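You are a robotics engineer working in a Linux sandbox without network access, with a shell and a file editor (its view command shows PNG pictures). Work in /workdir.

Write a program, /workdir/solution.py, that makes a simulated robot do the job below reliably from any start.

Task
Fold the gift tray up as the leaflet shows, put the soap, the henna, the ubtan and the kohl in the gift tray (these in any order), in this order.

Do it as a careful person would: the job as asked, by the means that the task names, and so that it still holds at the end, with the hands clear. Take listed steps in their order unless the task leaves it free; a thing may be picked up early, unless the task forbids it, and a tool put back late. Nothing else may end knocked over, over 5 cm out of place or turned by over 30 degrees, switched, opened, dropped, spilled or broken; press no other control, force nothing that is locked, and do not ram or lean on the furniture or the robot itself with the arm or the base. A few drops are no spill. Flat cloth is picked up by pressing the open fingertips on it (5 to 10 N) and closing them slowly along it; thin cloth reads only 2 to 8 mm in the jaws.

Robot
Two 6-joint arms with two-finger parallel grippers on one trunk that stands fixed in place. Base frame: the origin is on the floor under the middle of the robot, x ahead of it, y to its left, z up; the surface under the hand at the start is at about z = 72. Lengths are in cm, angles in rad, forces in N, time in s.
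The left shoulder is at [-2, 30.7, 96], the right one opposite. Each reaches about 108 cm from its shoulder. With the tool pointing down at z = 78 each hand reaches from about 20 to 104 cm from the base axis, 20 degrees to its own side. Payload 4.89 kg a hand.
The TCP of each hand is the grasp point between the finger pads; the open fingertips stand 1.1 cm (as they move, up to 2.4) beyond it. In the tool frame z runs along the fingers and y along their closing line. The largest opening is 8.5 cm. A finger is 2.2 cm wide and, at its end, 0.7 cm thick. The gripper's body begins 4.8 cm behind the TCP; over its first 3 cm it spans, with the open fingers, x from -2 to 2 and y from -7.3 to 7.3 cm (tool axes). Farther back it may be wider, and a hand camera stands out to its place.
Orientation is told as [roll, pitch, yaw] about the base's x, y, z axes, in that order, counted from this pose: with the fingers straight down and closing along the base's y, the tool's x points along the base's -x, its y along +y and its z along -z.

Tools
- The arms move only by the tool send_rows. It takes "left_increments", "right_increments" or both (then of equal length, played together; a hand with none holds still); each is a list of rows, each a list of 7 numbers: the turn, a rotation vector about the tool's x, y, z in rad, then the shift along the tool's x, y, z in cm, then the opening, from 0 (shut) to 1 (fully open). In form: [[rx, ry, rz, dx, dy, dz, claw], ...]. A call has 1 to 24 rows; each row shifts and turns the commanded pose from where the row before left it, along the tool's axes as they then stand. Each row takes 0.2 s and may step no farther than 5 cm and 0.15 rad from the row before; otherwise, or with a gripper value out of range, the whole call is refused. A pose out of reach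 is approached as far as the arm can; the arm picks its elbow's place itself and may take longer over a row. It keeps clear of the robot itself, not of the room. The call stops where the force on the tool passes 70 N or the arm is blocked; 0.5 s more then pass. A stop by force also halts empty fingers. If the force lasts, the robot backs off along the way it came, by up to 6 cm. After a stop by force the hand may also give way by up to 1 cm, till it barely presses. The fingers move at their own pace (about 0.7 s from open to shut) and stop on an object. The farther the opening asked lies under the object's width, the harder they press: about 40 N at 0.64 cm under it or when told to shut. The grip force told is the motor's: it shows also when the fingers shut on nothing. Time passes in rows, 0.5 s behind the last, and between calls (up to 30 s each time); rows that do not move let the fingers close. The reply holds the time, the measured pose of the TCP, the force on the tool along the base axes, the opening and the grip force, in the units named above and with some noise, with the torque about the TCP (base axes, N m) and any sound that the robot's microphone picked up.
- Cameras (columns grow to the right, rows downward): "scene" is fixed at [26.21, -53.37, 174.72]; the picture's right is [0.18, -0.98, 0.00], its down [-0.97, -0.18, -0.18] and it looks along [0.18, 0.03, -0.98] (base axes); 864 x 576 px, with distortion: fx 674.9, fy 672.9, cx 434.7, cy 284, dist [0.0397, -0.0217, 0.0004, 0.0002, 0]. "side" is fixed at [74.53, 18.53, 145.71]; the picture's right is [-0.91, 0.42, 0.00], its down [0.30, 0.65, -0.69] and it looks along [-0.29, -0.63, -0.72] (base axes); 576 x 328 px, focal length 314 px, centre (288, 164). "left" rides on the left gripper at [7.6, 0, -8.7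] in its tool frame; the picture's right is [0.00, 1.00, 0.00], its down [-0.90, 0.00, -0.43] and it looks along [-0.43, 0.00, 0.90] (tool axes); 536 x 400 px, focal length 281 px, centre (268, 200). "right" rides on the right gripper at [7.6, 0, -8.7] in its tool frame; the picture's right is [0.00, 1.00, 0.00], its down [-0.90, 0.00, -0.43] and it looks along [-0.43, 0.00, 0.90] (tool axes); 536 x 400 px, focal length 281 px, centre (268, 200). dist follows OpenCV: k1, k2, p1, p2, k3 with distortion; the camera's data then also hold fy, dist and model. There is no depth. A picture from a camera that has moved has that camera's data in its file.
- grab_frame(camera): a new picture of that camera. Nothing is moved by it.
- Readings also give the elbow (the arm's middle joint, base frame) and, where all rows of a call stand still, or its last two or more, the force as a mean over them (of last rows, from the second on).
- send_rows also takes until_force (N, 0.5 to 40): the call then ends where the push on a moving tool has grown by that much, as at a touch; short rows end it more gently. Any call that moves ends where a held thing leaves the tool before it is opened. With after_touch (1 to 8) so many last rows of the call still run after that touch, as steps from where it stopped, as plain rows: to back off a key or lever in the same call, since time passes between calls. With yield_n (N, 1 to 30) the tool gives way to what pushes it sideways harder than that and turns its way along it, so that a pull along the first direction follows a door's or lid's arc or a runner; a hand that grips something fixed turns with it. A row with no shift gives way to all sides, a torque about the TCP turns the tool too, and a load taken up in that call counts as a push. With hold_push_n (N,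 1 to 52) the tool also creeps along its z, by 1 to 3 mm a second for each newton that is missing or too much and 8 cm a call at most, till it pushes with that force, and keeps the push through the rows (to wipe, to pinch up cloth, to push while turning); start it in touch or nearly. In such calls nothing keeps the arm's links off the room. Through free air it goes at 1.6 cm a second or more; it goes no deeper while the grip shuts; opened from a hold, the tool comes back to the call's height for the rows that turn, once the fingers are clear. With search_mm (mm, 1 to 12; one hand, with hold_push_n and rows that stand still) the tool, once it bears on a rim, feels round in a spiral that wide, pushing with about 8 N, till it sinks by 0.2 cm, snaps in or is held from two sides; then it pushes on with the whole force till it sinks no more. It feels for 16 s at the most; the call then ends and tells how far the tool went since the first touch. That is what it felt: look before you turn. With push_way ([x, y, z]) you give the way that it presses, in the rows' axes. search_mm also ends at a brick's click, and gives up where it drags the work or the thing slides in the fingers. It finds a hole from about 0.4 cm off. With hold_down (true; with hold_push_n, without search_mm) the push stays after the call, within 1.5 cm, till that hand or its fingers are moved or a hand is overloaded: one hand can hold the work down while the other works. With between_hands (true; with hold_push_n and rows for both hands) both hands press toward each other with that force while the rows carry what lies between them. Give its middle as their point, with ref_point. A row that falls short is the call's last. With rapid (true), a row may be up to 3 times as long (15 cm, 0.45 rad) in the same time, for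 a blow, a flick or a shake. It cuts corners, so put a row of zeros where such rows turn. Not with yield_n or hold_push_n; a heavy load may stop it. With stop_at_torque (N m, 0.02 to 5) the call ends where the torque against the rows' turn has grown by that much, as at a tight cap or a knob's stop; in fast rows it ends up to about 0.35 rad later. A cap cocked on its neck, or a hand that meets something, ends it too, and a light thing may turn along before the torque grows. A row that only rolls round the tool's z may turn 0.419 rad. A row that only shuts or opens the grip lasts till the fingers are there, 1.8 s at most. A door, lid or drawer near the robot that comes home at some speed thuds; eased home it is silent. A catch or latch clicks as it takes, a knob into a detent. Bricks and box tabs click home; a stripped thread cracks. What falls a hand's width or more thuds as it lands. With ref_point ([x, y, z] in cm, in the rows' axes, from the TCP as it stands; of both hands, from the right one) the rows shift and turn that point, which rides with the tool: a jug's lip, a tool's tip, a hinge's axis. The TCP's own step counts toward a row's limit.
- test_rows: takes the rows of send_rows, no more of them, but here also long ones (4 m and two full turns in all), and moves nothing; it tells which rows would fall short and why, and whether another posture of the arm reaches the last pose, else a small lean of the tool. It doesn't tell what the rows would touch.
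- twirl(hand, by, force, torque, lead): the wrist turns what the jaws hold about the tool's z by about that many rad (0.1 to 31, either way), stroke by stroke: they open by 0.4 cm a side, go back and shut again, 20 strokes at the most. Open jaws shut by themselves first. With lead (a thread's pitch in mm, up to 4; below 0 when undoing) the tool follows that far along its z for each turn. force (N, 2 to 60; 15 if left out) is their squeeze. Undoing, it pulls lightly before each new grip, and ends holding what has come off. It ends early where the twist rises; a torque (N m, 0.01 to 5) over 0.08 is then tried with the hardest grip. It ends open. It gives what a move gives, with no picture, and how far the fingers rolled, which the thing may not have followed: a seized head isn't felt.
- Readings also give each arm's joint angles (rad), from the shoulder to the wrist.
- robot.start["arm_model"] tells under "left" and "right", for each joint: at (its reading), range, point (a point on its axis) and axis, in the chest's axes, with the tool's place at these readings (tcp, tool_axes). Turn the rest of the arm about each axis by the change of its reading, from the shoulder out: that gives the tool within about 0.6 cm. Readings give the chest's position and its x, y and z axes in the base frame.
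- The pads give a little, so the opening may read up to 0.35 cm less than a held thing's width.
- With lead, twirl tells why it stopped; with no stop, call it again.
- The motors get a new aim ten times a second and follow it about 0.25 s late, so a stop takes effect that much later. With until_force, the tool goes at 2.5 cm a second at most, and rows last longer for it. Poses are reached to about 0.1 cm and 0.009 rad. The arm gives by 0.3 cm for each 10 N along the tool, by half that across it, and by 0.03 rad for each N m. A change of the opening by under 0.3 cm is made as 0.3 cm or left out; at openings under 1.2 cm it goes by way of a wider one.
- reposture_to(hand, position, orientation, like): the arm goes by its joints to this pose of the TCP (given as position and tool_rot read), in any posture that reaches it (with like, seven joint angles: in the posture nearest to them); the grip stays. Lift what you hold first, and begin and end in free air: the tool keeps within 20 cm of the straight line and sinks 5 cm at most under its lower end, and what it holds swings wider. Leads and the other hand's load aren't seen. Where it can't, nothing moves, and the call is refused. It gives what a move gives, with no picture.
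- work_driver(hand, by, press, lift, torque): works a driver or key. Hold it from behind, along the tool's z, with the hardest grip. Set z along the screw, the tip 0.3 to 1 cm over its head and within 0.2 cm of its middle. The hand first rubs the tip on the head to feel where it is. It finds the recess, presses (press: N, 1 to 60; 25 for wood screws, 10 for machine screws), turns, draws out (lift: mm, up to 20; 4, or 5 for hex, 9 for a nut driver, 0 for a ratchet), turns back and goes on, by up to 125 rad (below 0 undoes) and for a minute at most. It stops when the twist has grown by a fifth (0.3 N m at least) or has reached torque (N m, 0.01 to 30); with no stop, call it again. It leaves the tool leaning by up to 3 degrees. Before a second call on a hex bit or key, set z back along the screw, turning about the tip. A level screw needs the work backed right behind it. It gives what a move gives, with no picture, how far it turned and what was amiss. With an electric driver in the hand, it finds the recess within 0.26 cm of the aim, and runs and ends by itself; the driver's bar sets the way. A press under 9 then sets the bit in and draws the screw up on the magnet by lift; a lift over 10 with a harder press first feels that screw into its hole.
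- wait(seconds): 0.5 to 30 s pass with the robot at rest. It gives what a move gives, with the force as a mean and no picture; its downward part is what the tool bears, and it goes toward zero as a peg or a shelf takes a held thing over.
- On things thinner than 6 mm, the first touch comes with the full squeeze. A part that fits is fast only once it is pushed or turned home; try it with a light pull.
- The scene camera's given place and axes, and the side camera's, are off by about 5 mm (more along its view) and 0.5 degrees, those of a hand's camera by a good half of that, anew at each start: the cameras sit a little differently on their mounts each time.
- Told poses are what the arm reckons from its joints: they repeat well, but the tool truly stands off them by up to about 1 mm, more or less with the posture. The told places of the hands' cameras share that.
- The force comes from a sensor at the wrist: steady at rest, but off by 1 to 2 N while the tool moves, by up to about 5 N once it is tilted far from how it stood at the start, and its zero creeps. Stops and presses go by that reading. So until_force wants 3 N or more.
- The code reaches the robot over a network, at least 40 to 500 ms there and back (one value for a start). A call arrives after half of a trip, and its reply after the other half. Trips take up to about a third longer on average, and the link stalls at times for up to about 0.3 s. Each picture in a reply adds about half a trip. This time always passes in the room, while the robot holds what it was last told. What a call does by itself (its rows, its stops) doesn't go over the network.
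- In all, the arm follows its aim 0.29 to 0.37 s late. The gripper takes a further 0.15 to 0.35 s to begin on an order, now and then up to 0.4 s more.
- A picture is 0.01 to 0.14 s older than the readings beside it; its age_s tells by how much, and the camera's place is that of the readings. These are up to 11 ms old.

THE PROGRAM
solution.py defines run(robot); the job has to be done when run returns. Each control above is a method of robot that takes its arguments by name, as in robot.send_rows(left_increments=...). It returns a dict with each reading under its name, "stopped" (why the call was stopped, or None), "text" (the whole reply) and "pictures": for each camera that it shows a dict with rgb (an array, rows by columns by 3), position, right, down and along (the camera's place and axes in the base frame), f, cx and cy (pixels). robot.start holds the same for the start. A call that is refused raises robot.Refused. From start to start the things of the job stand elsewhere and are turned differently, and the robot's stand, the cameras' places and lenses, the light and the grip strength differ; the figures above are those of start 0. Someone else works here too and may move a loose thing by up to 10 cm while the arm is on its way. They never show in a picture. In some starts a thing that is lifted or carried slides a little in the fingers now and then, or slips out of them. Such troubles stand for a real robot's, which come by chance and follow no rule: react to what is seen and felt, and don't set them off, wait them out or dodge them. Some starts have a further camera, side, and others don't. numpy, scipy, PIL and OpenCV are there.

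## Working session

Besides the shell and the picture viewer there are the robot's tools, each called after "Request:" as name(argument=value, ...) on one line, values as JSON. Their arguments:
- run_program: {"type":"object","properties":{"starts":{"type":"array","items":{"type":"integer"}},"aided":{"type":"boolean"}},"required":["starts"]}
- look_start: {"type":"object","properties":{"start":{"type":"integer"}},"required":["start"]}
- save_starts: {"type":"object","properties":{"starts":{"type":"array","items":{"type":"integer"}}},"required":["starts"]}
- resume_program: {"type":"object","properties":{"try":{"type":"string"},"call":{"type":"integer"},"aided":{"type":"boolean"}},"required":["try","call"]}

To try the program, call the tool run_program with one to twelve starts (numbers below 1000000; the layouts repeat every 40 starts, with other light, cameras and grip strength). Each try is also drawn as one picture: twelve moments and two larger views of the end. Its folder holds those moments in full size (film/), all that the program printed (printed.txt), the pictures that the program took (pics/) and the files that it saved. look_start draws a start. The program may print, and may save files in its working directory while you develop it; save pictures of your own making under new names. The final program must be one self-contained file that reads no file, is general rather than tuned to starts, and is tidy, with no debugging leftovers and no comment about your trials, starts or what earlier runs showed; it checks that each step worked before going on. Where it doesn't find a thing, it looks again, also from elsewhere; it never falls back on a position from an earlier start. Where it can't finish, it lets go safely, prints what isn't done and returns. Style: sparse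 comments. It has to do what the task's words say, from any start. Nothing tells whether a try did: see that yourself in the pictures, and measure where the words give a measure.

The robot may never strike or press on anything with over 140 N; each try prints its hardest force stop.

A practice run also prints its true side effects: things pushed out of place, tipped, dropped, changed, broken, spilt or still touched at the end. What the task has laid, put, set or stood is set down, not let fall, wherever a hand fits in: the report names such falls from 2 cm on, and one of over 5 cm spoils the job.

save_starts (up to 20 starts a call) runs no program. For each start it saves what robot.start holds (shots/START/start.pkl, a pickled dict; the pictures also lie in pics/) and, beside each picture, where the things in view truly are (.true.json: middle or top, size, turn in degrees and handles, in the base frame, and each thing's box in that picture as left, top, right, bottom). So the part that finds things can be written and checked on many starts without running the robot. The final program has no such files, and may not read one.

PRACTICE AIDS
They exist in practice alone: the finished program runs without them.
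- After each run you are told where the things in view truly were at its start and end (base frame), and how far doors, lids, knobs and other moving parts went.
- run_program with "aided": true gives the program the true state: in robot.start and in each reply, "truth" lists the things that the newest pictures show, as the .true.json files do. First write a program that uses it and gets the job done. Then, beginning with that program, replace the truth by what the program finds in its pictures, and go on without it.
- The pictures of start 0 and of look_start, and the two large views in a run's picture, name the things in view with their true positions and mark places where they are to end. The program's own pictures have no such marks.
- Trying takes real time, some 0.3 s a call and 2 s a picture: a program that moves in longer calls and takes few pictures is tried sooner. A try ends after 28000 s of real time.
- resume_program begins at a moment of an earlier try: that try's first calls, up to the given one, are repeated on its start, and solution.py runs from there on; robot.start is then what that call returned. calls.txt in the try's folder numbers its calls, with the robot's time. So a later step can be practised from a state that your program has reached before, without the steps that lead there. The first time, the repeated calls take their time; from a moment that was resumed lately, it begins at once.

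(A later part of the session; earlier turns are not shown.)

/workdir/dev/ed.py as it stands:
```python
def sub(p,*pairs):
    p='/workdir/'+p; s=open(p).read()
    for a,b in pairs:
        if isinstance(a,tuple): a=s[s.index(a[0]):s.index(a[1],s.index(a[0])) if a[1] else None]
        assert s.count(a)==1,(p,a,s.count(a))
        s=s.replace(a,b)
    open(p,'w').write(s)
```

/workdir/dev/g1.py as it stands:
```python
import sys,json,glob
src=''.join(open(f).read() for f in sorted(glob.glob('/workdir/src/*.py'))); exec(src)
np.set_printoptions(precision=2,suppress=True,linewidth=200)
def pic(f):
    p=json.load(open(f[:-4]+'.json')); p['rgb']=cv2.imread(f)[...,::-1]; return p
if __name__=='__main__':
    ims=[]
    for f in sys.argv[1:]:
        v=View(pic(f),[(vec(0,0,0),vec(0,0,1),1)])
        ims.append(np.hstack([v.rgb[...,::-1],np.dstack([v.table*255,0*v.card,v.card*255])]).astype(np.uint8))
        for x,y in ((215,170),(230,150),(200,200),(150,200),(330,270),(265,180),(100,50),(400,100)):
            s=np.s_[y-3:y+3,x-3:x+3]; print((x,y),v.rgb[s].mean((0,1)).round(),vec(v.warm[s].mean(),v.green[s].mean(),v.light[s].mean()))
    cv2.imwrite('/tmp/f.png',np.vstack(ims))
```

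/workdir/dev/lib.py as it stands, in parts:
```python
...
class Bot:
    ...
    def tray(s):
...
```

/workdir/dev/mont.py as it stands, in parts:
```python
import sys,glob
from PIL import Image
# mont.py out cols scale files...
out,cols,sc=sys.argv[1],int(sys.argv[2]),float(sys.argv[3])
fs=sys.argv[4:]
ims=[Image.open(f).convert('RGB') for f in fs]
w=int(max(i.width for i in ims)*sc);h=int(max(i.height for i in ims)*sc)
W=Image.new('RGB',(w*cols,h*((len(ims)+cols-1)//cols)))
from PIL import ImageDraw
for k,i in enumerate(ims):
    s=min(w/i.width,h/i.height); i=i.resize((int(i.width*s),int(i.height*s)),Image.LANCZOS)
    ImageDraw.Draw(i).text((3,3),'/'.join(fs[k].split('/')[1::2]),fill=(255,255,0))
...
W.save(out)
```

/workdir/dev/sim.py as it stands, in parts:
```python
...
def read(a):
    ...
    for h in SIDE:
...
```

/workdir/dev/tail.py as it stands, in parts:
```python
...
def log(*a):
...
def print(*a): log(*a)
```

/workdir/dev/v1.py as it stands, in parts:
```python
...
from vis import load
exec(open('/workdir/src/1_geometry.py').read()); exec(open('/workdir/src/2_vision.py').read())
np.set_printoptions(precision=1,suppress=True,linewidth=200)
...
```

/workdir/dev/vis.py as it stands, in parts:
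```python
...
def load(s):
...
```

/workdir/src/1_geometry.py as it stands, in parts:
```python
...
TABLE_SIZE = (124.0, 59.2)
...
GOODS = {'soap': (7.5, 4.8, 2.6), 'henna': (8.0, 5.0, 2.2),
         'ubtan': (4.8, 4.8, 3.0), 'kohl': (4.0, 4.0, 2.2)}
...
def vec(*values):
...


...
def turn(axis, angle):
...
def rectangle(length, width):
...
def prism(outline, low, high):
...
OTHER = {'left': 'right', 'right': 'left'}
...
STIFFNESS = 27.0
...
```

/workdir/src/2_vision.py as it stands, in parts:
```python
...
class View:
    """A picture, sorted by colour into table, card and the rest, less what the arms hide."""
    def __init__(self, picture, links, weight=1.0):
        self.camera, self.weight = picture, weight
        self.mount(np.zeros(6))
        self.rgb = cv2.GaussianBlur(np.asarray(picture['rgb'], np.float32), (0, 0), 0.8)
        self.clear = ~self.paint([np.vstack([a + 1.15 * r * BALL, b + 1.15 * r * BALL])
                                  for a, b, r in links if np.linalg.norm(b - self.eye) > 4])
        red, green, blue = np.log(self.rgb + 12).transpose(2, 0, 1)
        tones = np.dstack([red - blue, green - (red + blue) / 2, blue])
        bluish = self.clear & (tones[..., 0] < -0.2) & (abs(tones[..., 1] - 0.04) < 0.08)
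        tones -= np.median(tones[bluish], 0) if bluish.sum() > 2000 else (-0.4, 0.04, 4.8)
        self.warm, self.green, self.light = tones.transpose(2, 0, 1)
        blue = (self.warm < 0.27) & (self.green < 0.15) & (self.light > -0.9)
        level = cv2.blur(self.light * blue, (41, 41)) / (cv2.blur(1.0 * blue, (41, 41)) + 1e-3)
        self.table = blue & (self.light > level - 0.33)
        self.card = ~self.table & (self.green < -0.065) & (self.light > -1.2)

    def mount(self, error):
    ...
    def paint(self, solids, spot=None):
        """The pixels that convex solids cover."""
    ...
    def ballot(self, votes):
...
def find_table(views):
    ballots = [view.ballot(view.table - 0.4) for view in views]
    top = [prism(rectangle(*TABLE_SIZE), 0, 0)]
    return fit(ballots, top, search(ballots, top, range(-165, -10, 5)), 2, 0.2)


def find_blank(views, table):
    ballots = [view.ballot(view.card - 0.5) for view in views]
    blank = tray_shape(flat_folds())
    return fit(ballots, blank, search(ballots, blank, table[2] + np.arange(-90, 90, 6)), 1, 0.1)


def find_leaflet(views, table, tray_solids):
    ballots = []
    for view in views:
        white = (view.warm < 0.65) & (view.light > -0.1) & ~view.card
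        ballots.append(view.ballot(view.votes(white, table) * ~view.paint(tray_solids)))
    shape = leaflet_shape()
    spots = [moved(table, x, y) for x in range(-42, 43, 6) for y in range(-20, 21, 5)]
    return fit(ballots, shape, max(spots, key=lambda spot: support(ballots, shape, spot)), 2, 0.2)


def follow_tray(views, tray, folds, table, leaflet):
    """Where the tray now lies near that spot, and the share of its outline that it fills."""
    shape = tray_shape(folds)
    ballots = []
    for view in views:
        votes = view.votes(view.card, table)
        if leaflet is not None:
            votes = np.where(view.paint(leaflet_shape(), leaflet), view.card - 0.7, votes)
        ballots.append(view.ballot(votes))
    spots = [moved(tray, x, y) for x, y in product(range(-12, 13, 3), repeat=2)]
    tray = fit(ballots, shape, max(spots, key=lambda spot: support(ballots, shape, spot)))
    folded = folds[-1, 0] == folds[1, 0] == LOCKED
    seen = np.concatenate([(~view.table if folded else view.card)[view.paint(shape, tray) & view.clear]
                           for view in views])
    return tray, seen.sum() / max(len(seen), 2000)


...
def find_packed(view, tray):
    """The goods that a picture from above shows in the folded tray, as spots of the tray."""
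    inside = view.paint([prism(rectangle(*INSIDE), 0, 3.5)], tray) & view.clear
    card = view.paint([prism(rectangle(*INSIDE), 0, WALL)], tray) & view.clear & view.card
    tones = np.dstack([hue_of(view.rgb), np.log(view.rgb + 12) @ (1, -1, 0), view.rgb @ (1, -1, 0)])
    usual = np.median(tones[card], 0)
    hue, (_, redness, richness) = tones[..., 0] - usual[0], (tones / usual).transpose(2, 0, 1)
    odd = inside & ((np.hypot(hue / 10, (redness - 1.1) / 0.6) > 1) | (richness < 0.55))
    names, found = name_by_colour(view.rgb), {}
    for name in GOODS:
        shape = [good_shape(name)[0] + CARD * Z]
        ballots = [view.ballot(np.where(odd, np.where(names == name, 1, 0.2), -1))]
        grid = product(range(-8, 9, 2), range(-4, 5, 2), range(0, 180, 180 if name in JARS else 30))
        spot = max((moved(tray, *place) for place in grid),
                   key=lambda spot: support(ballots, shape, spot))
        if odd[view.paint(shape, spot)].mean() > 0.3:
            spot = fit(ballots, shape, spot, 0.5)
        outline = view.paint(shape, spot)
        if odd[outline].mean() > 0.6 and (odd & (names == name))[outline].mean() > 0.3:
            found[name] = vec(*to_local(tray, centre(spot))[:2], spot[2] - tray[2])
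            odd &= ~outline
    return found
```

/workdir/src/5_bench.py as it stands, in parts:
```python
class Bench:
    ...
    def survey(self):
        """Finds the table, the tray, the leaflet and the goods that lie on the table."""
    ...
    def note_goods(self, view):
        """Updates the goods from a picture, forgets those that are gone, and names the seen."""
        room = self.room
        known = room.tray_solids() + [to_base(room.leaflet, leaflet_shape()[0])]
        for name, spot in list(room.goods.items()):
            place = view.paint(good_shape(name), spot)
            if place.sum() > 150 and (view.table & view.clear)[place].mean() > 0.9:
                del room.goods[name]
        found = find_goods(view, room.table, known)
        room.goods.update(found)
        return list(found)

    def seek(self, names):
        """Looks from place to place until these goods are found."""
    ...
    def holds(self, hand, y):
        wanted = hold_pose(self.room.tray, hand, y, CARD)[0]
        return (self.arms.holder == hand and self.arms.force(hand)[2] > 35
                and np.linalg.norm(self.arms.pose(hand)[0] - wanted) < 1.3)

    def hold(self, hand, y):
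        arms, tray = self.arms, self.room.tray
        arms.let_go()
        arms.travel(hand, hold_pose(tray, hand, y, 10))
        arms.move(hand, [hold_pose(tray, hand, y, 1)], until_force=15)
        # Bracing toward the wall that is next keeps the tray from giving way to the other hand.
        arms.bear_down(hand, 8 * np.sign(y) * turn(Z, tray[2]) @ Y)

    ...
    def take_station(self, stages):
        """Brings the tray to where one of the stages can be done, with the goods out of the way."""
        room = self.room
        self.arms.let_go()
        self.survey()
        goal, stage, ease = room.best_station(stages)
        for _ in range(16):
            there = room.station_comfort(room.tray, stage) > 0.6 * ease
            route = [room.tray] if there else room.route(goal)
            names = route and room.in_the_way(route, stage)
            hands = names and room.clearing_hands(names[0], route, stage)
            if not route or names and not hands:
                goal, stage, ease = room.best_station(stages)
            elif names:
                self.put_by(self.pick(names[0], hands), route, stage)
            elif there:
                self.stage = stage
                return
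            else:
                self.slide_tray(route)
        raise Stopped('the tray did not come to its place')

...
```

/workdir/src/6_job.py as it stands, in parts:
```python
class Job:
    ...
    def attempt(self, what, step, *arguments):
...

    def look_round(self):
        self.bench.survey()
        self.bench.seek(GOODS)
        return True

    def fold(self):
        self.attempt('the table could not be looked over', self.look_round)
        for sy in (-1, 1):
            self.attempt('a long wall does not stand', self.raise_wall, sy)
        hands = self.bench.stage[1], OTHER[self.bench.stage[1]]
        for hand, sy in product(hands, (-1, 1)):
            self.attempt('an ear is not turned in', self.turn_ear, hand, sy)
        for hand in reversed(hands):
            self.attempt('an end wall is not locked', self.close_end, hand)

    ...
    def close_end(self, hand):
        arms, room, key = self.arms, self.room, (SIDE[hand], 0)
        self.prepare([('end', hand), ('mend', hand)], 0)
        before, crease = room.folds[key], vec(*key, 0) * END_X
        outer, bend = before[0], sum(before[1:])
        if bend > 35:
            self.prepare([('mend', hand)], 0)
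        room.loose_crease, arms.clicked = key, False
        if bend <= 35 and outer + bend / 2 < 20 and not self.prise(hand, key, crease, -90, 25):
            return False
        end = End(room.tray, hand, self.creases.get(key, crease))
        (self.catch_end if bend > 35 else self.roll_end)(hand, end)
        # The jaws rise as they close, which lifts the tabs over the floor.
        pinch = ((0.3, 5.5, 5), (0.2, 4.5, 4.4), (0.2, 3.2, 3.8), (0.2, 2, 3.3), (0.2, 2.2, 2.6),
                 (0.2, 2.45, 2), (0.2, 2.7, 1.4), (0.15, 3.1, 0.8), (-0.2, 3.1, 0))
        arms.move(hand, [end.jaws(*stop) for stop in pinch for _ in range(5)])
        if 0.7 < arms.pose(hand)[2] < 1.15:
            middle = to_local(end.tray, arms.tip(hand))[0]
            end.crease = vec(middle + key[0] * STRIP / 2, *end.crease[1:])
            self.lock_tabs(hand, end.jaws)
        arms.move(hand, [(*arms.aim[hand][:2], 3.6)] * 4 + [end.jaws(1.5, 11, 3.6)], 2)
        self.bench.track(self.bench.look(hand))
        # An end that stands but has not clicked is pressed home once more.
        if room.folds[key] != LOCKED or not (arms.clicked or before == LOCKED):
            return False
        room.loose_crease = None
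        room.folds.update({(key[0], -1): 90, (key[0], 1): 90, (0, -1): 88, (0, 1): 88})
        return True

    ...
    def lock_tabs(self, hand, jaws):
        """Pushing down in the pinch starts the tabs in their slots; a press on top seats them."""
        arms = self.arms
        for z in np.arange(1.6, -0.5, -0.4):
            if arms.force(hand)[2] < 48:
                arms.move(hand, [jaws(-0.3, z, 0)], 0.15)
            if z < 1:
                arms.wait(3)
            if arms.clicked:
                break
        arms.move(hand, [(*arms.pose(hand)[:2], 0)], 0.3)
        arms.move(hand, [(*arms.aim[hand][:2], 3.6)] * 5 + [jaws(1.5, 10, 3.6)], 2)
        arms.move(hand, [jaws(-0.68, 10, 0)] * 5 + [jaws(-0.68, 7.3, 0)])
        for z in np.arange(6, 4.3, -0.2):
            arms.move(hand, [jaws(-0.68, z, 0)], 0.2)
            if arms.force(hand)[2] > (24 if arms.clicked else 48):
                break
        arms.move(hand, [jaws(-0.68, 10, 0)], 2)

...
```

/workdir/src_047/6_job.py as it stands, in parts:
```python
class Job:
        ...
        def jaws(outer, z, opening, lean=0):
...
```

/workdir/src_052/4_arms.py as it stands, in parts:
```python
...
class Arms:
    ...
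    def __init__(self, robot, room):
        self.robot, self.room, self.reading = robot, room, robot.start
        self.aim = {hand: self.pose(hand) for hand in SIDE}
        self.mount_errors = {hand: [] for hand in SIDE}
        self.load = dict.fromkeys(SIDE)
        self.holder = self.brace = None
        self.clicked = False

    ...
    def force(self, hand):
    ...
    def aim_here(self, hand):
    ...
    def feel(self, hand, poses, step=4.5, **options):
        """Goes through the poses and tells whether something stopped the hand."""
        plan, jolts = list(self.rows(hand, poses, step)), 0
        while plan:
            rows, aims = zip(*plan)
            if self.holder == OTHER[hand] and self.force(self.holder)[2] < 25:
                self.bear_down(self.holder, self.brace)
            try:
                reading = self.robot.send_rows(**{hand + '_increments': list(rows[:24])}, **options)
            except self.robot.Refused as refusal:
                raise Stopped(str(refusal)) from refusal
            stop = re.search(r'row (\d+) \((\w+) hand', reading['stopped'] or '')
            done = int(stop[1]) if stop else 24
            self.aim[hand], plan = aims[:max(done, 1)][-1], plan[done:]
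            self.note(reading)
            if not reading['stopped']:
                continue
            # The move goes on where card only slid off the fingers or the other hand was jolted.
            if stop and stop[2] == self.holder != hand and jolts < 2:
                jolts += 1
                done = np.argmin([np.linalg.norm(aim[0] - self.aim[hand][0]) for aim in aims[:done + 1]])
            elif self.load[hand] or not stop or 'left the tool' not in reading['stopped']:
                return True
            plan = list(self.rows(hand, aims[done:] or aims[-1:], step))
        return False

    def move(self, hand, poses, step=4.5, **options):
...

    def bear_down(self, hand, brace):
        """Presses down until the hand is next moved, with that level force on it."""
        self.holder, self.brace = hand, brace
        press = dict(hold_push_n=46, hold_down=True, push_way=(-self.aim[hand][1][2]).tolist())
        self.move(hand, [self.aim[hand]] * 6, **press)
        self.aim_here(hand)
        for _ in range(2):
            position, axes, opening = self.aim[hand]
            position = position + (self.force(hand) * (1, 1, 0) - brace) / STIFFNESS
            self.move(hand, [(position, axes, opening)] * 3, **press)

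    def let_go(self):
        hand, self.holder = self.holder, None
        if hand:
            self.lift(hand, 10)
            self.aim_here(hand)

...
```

View /tmp/f.png

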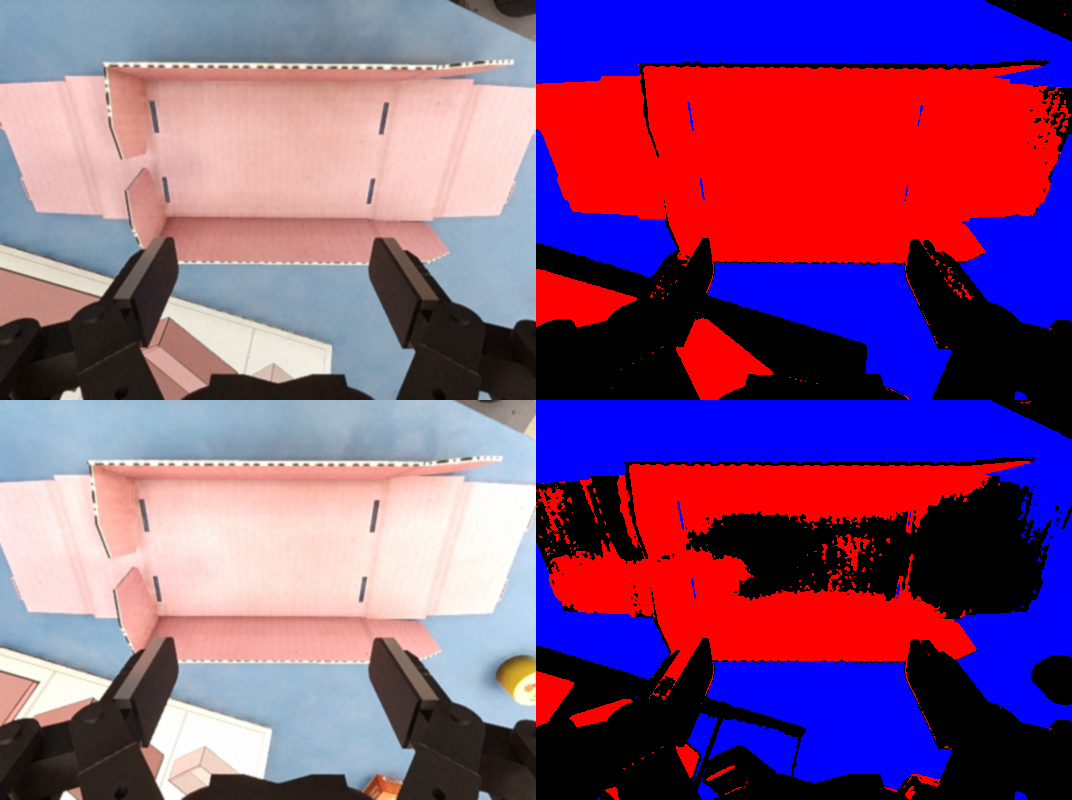

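```bash
cd /workdir && cat > dev/g4.py <<'EOF'
import sys; sys.path.insert(0,'/workdir/dev')
from g1 import *
import pickle,os
if not os.path.exists('/tmp/clip.pkl'):
    R=[]
    for f in sorted(glob.glob('runs/04[4-7]*/pics/*.png')+glob.glob('runs/05[23]*/pics/*.png')):
        im=cv2.imread(f)[::4,::4].astype(int)
        R.append((((im[...,2]>248)&(im[...,1]>215)).mean(),np.median(im[...,0]),f))
    pickle.dump(R,open('/tmp/clip.pkl','wb'))
R=pickle.load(open('/tmp/clip.pkl','rb'))
print(len(R),[(t,sum(r[0]>t for r in R)) for t in (0.03,0.06,0.1,0.2)])
seen={}; 
for c,m,f in sorted(R,reverse=True):
    seen.setdefault((f.split('/')[1],f.split('_')[-1]),(round(c,2),f))
top=list(seen.values())[:9]
seen={}
for c,m,f in sorted(R,key=lambda r:r[1]):
    if 'left' in f or 'right' in f: seen.setdefault((f.split('/')[1]),(m,f))
top+=list(seen.values())[:3]
print(top)
ims=[]
for _,f in top:
    v=View(pic(f),[(vec(0,0,0),vec(0,0,1),1)])
    ims.append(cv2.resize(np.hstack([v.rgb[...,::-1],np.dstack([v.table*255,0*v.card,v.card*255])]).astype(np.uint8),(536,200)))
cv2.imwrite('/tmp/f.png',np.vstack([np.hstack(ims[i:i+3]) for i in range(0,12,3)]))
print([(f.split('/')[-1][:5],int(m)) for c,m,f in R if '053_start125' in f and 'right' in f])
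EOF
timeout 570 python dev/g4.py
```

```text
4977 [(0.03, np.int64(232)), (0.06, np.int64(103)), (0.1, np.int64(63)), (0.2, np.int64(22))]
[(np.float64(0.47), 'runs/052_start106/pics/114_scene.png'), (np.float64(0.28), 'runs/053_start125/pics/155_right.png'), (np.float64(0.2), 'runs/053_start121/pics/000_side.png'), (np.float64(0.18), 'runs/047_start68/pics/001_scene.png'), (np.float64(0.17), 'runs/045_start57/pics/160_right.png'), (np.float64(0.13), 'runs/046_start57/pics/016_right.png'), (np.float64(0.12), 'runs/047_start58/pics/065_right.png'), (np.float64(0.11), 'runs/045_start44/pics/099_right.png'), (np.float64(0.11), 'runs/046_start61/pics/123_right.png'), (np.float64(39.0), 'runs/047_start48/pics/442_left.png'), (np.float64(49.0), 'runs/052_start95/pics/412_left.png'), (np.float64(52.0), 'runs/052_start89/pics/431_right.png')]
[('000_r', 124), ('004_r', 117), ('008_r', 180), ('011_r', 184), ('015_r', 186), ('024_r', 183), ('047_r', 167), ('056_r', 181), ('077_r', 161), ('083_r', 181), ('087_r', 190), ('093_r', 174), ('095_r', 188), ('104_r', 167), ('113_r', 154), ('121_r', 163), ('127_r', 179), ('149_r', 174), ('155_r', 206), ('159_r', 182), ('234_r', 179), ('238_r', 201), ('244_r', 177), ('276_r', 160), ('280_r', 195), ('284_r', 203), ('289_r', 190), ('291_r', 194), ('293_r', 143), ('295_r', 137), ('311_r', 180), ('313_r', 172), ('315_r', 176), ('329_r', 200), ('331_r', 189), ('333_r', 180), ('339_r', 131), ('346_r', 183), ('348_r', 154), ('350_r', 166), ('357_r', 171), ('363_r', 189), ('366_r', 182), ('368_r', 162), ('374_r', 173), ('380_r', 189), ('389_r', 181), ('391_r', 155), ('397_r', 109), ('403_r', 196)]
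```

View /tmp/f.png

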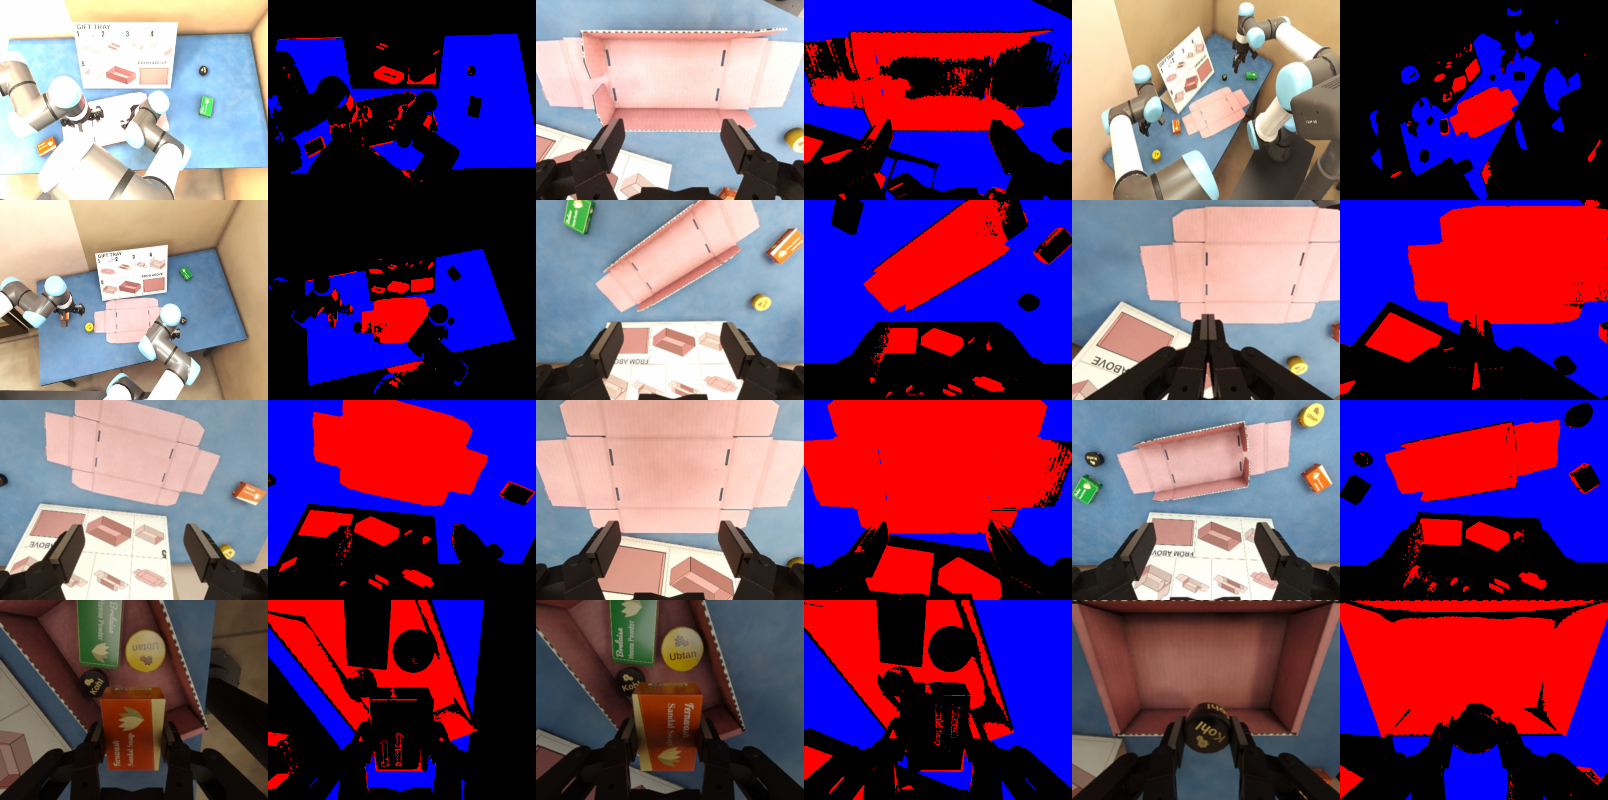

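```bash
cd /workdir && python - <<'EOF'
import pickle,json
R=pickle.load(open('/tmp/clip.pkl','rb'))
print([(f.split('/')[-1][:3],int(m),round(float(c),2)) for c,m,f in R if '052_start106' in f and 'scene' in f])
print([(f.split('/')[-1][:3],int(m),round(float(c),2)) for c,m,f in R if '047_start68' in f and 'scene' in f])
print([(f.split('/')[-1][:3],int(m),round(float(c),2)) for c,m,f in R if '053_start125' in f and 'right' in f and c>0.03])
print(open('runs/053_start125/pics/155_right.json').read()[:600])
import collections
d=collections.defaultdict(list)
for c,m,f in R:
    if 'scene' in f: d[f.split('/')[1]].append(c)
print(sorted([(round(float(v[0]),2),round(float(max(v)),2)) for v in d.values()])[-15:])
EOF
python dev/mont.py /tmp/m.png 3 0.6 runs/052_start106/pics/00[019]_scene.png
```

```text
[('000', 254, 0.44), ('001', 254, 0.44), ('009', 254, 0.41), ('012', 254, 0.41), ('101', 253, 0.4), ('114', 252, 0.47), ('141', 253, 0.4), ('191', 253, 0.4), ('219', 253, 0.4), ('264', 253, 0.39), ('274', 252, 0.39), ('280', 253, 0.4), ('290', 252, 0.38), ('334', 253, 0.39), ('371', 253, 0.38), ('384', 253, 0.42), ('390', 253, 0.38), ('403', 253, 0.42), ('434', 253, 0.38)]
[('000', 155, 0.18), ('001', 155, 0.18), ('009', 153, 0.17), ('012', 153, 0.17), ('113', 151, 0.16), ('148', 151, 0.16), ('228', 151, 0.16), ('281', 152, 0.16)]
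[('000', 124, 0.05), ('004', 117, 0.04), ('011', 184, 0.06), ('015', 186, 0.16), ('024', 183, 0.07), ('056', 181, 0.09), ('083', 181, 0.1), ('087', 190, 0.2), ('093', 174, 0.04), ('095', 188, 0.13), ('104', 167, 0.04), ('127', 179, 0.06), ('149', 174, 0.04), ('155', 206, 0.28), ('159', 182, 0.04), ('238', 201, 0.13), ('244', 177, 0.08), ('280', 195, 0.1), ('284', 203, 0.09), ('289', 190, 0.03), ('291', 194, 0.07), ('313', 172, 0.05), ('315', 176, 0.04), ('329', 200, 0.09), ('331', 189, 0.11), ('333', 180, 0.04), ('363', 189, 0.05), ('366', 182, 0.04), ('380', 189, 0.05), ('403', 196, 0.06)]
{"position": [44.42, -38.45, 97.79], "right": [-0.4451, 0.8955, 0.0012], "down": [0.8108, 0.4023, 0.4253], "along": [0.3804, 0.1903, -0.9051], "f": 281.4, "cx": 268.0, "cy": 200.0, "age_s": 0.035}
[(0.0, 0.03), (0.0, 0.04), (0.0, 0.05), (0.0, 0.05), (0.0, 0.05), (0.0, 0.05), (0.0, 0.07), (0.01, 0.01), (0.02, 0.02), (0.02, 0.02), (0.04, 0.06), (0.05, 0.05), (0.05, 0.05), (0.18, 0.18), (0.44, 0.47)]
```

View /tmp/m.png

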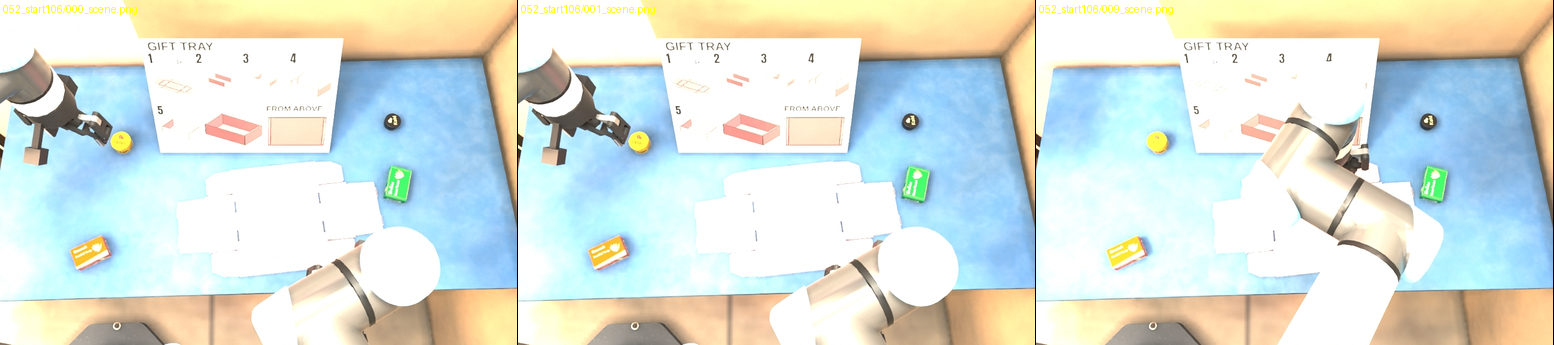

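```bash
cd /workdir && cat > /tmp/e.py <<'EOF'
import sys; sys.path.insert(0,'/workdir/dev')
from ed import sub
sub('src/2_vision.py',
("""        self.table = blue & (self.light > level - 0.33)
        self.card = ~self.table & (self.green < -0.065) & (self.light > -1.2)
""","""        self.glare = (self.rgb[..., 0] > 246) & (self.rgb[..., 2] > 190)
        self.table = blue & (self.light > level - 0.33) & ~self.glare
        self.pink = ~self.table & (self.green < -0.065) & (self.light > -1.2)
        self.card = self.pink | self.glare
"""),
("""    ballots = [view.ballot(view.card - 0.5) for view in views]
    blank =""","""    top = [prism(rectangle(*TABLE_SIZE), 0, 0)]
    ballots = [view.ballot(np.maximum(view.pink, 0.6 * view.glare * view.paint(top, table)) - 0.5)
               for view in views]
    blank ="""),
("(view.light > -0.1) & ~view.card","(view.light > -0.1) & ~view.pink"),
("view.card - 0.7, votes","view.pink - 0.7, votes"),
("    odd = inside & (","    odd = inside & ~view.glare & ("),
("tray) & view.clear & view.card\n","tray) & view.clear & view.pink\n"),
)
sub('src/5_bench.py',
("""            if place.sum() > 150 and (view""","""            whole = place.sum() == place[1:-1, 1:-1].sum() > 150
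            if whole and (view"""),
("""        self.survey()
        goal,""","""        self.survey()
        self.seek([name for name in GOODS if name not in room.packed])
        goal,"""),
("arms.bear_down(hand, 8 * np.sign(y) * turn(Z, tray[2]) @ Y)","arms.bear_down(hand, turn(Z, tray[2]) @ (0, 8 * np.sign(y), 46))"),
("self.arms.force(hand)[2] > 35","self.arms.force(hand)[2] > 38"),
)
sub('src/4_arms.py',
(("    def bear_down(","    def let_go("),'''    def bear_down(self, hand, force):
        """Presses down until the hand is next moved, so that it bears that force."""
        self.holder, self.bearing = hand, force
        press = dict(hold_push_n=float(force[2]), hold_down=True,
                     push_way=(-self.aim[hand][1][2]).tolist())
        self.move(hand, [self.aim[hand]] * 6, **press)
        self.aim_here(hand)
        for _ in range(2):
            position, axes, opening = self.aim[hand]
            position = position + (self.force(hand) - force) * (1, 1, 0) / STIFFNESS
            self.move(hand, [(position, axes, opening)] * 3, **press)

'''),
("self.holder = self.brace = None","self.holder = self.bearing = None"),
("""self.force(self.holder)[2] < 25:
                self.bear_down(self.holder, self.brace)""","""self.force(self.holder)[2] < self.bearing[2] / 2:
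                self.bear_down(self.holder, self.bearing)"""),
)
sub('src/6_job.py',
(("    def look_round(","    def fold("),""),
("        self.attempt('the table could not be looked over', self.look_round)\n",""),
("""        # The jaws rise as""","""        arms.bear_down(OTHER[hand], 30 * Z)
        # The jaws rise as"""),
("[jaws(-0.68, 10, 0)] * 5 + [jaws(-0.68, 7.3, 0)]","[jaws(-0.76, 10, 0)] * 5 + [jaws(-0.76, 7.3, 0)]"),
("[jaws(-0.68, z, 0)]","[jaws(-0.76, z, 0)]"),
("[jaws(-0.68, 10, 0)], 2","[jaws(-0.76, 10, 0)], 2"),
)
EOF
python /tmp/e.py; cat > dev/gain.py <<'EOF'


# ---- exposure stress ----
GAIN = {}
view_init = View.__init__
def gained(s, picture, links, weight=1.0):
    key = picture['rgb'].shape
    if not GAIN:
        r = np.random.default_rng(); level = r.choice([0.55, 1.3, 1.3, 1.45])
        for k in ((400, 536, 3), (576, 864, 3), (328, 576, 3)): GAIN[k] = (level if k[0] == 400 else r.choice([0.6, 1, 1.4])) * r.uniform(0.96, 1.04, 3)
        log('GAIN', list(GAIN.values()))
    view_init(s, {**picture, 'rgb': np.clip(picture['rgb'] * GAIN.get(key, 1), 0, 254)}, links, weight)
View.__init__ = gained
EOF
dev/build.sh tail gain; timeout 500 python dev/sim.py 0 2 v;  grep -v measure runs/053_start120/log.txt | awk -F'[[ ]' '$2>215 && $2<250' | cut -c1-170
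```

```text
0 wr1.0[-12,5,6] by:s er0.9[0,6,0] el0.9[-8,-5,10] er0.7 pr1.0 | arm 2.9 raise_wall room 3.6 put_by 211 13s []
1 wr1.0[-18,3,-1] by:s er0.9[-1,6,0] el0.9[-8,-12,0] er0.9[-4,10,0] pr1.0 | arm 2.9 raise_wall room 3.6 pick 216 17s []
[225 609s] SOUND heard: click, click
[236 626s]   track moved 0.4 err [0.3, 0.0, 0.0]
[236 626s] end left True (90, 90, 90) bw=88 fw=88 lbe=84 lfe=82 rbe=90 riw=86 row=90 rwt=94
[242 635s] MOVED ubtan [ -0.7   6.3 -22.5]
[242 635s] station ('end', 'right') stay ease 0.84 goods hksu
```

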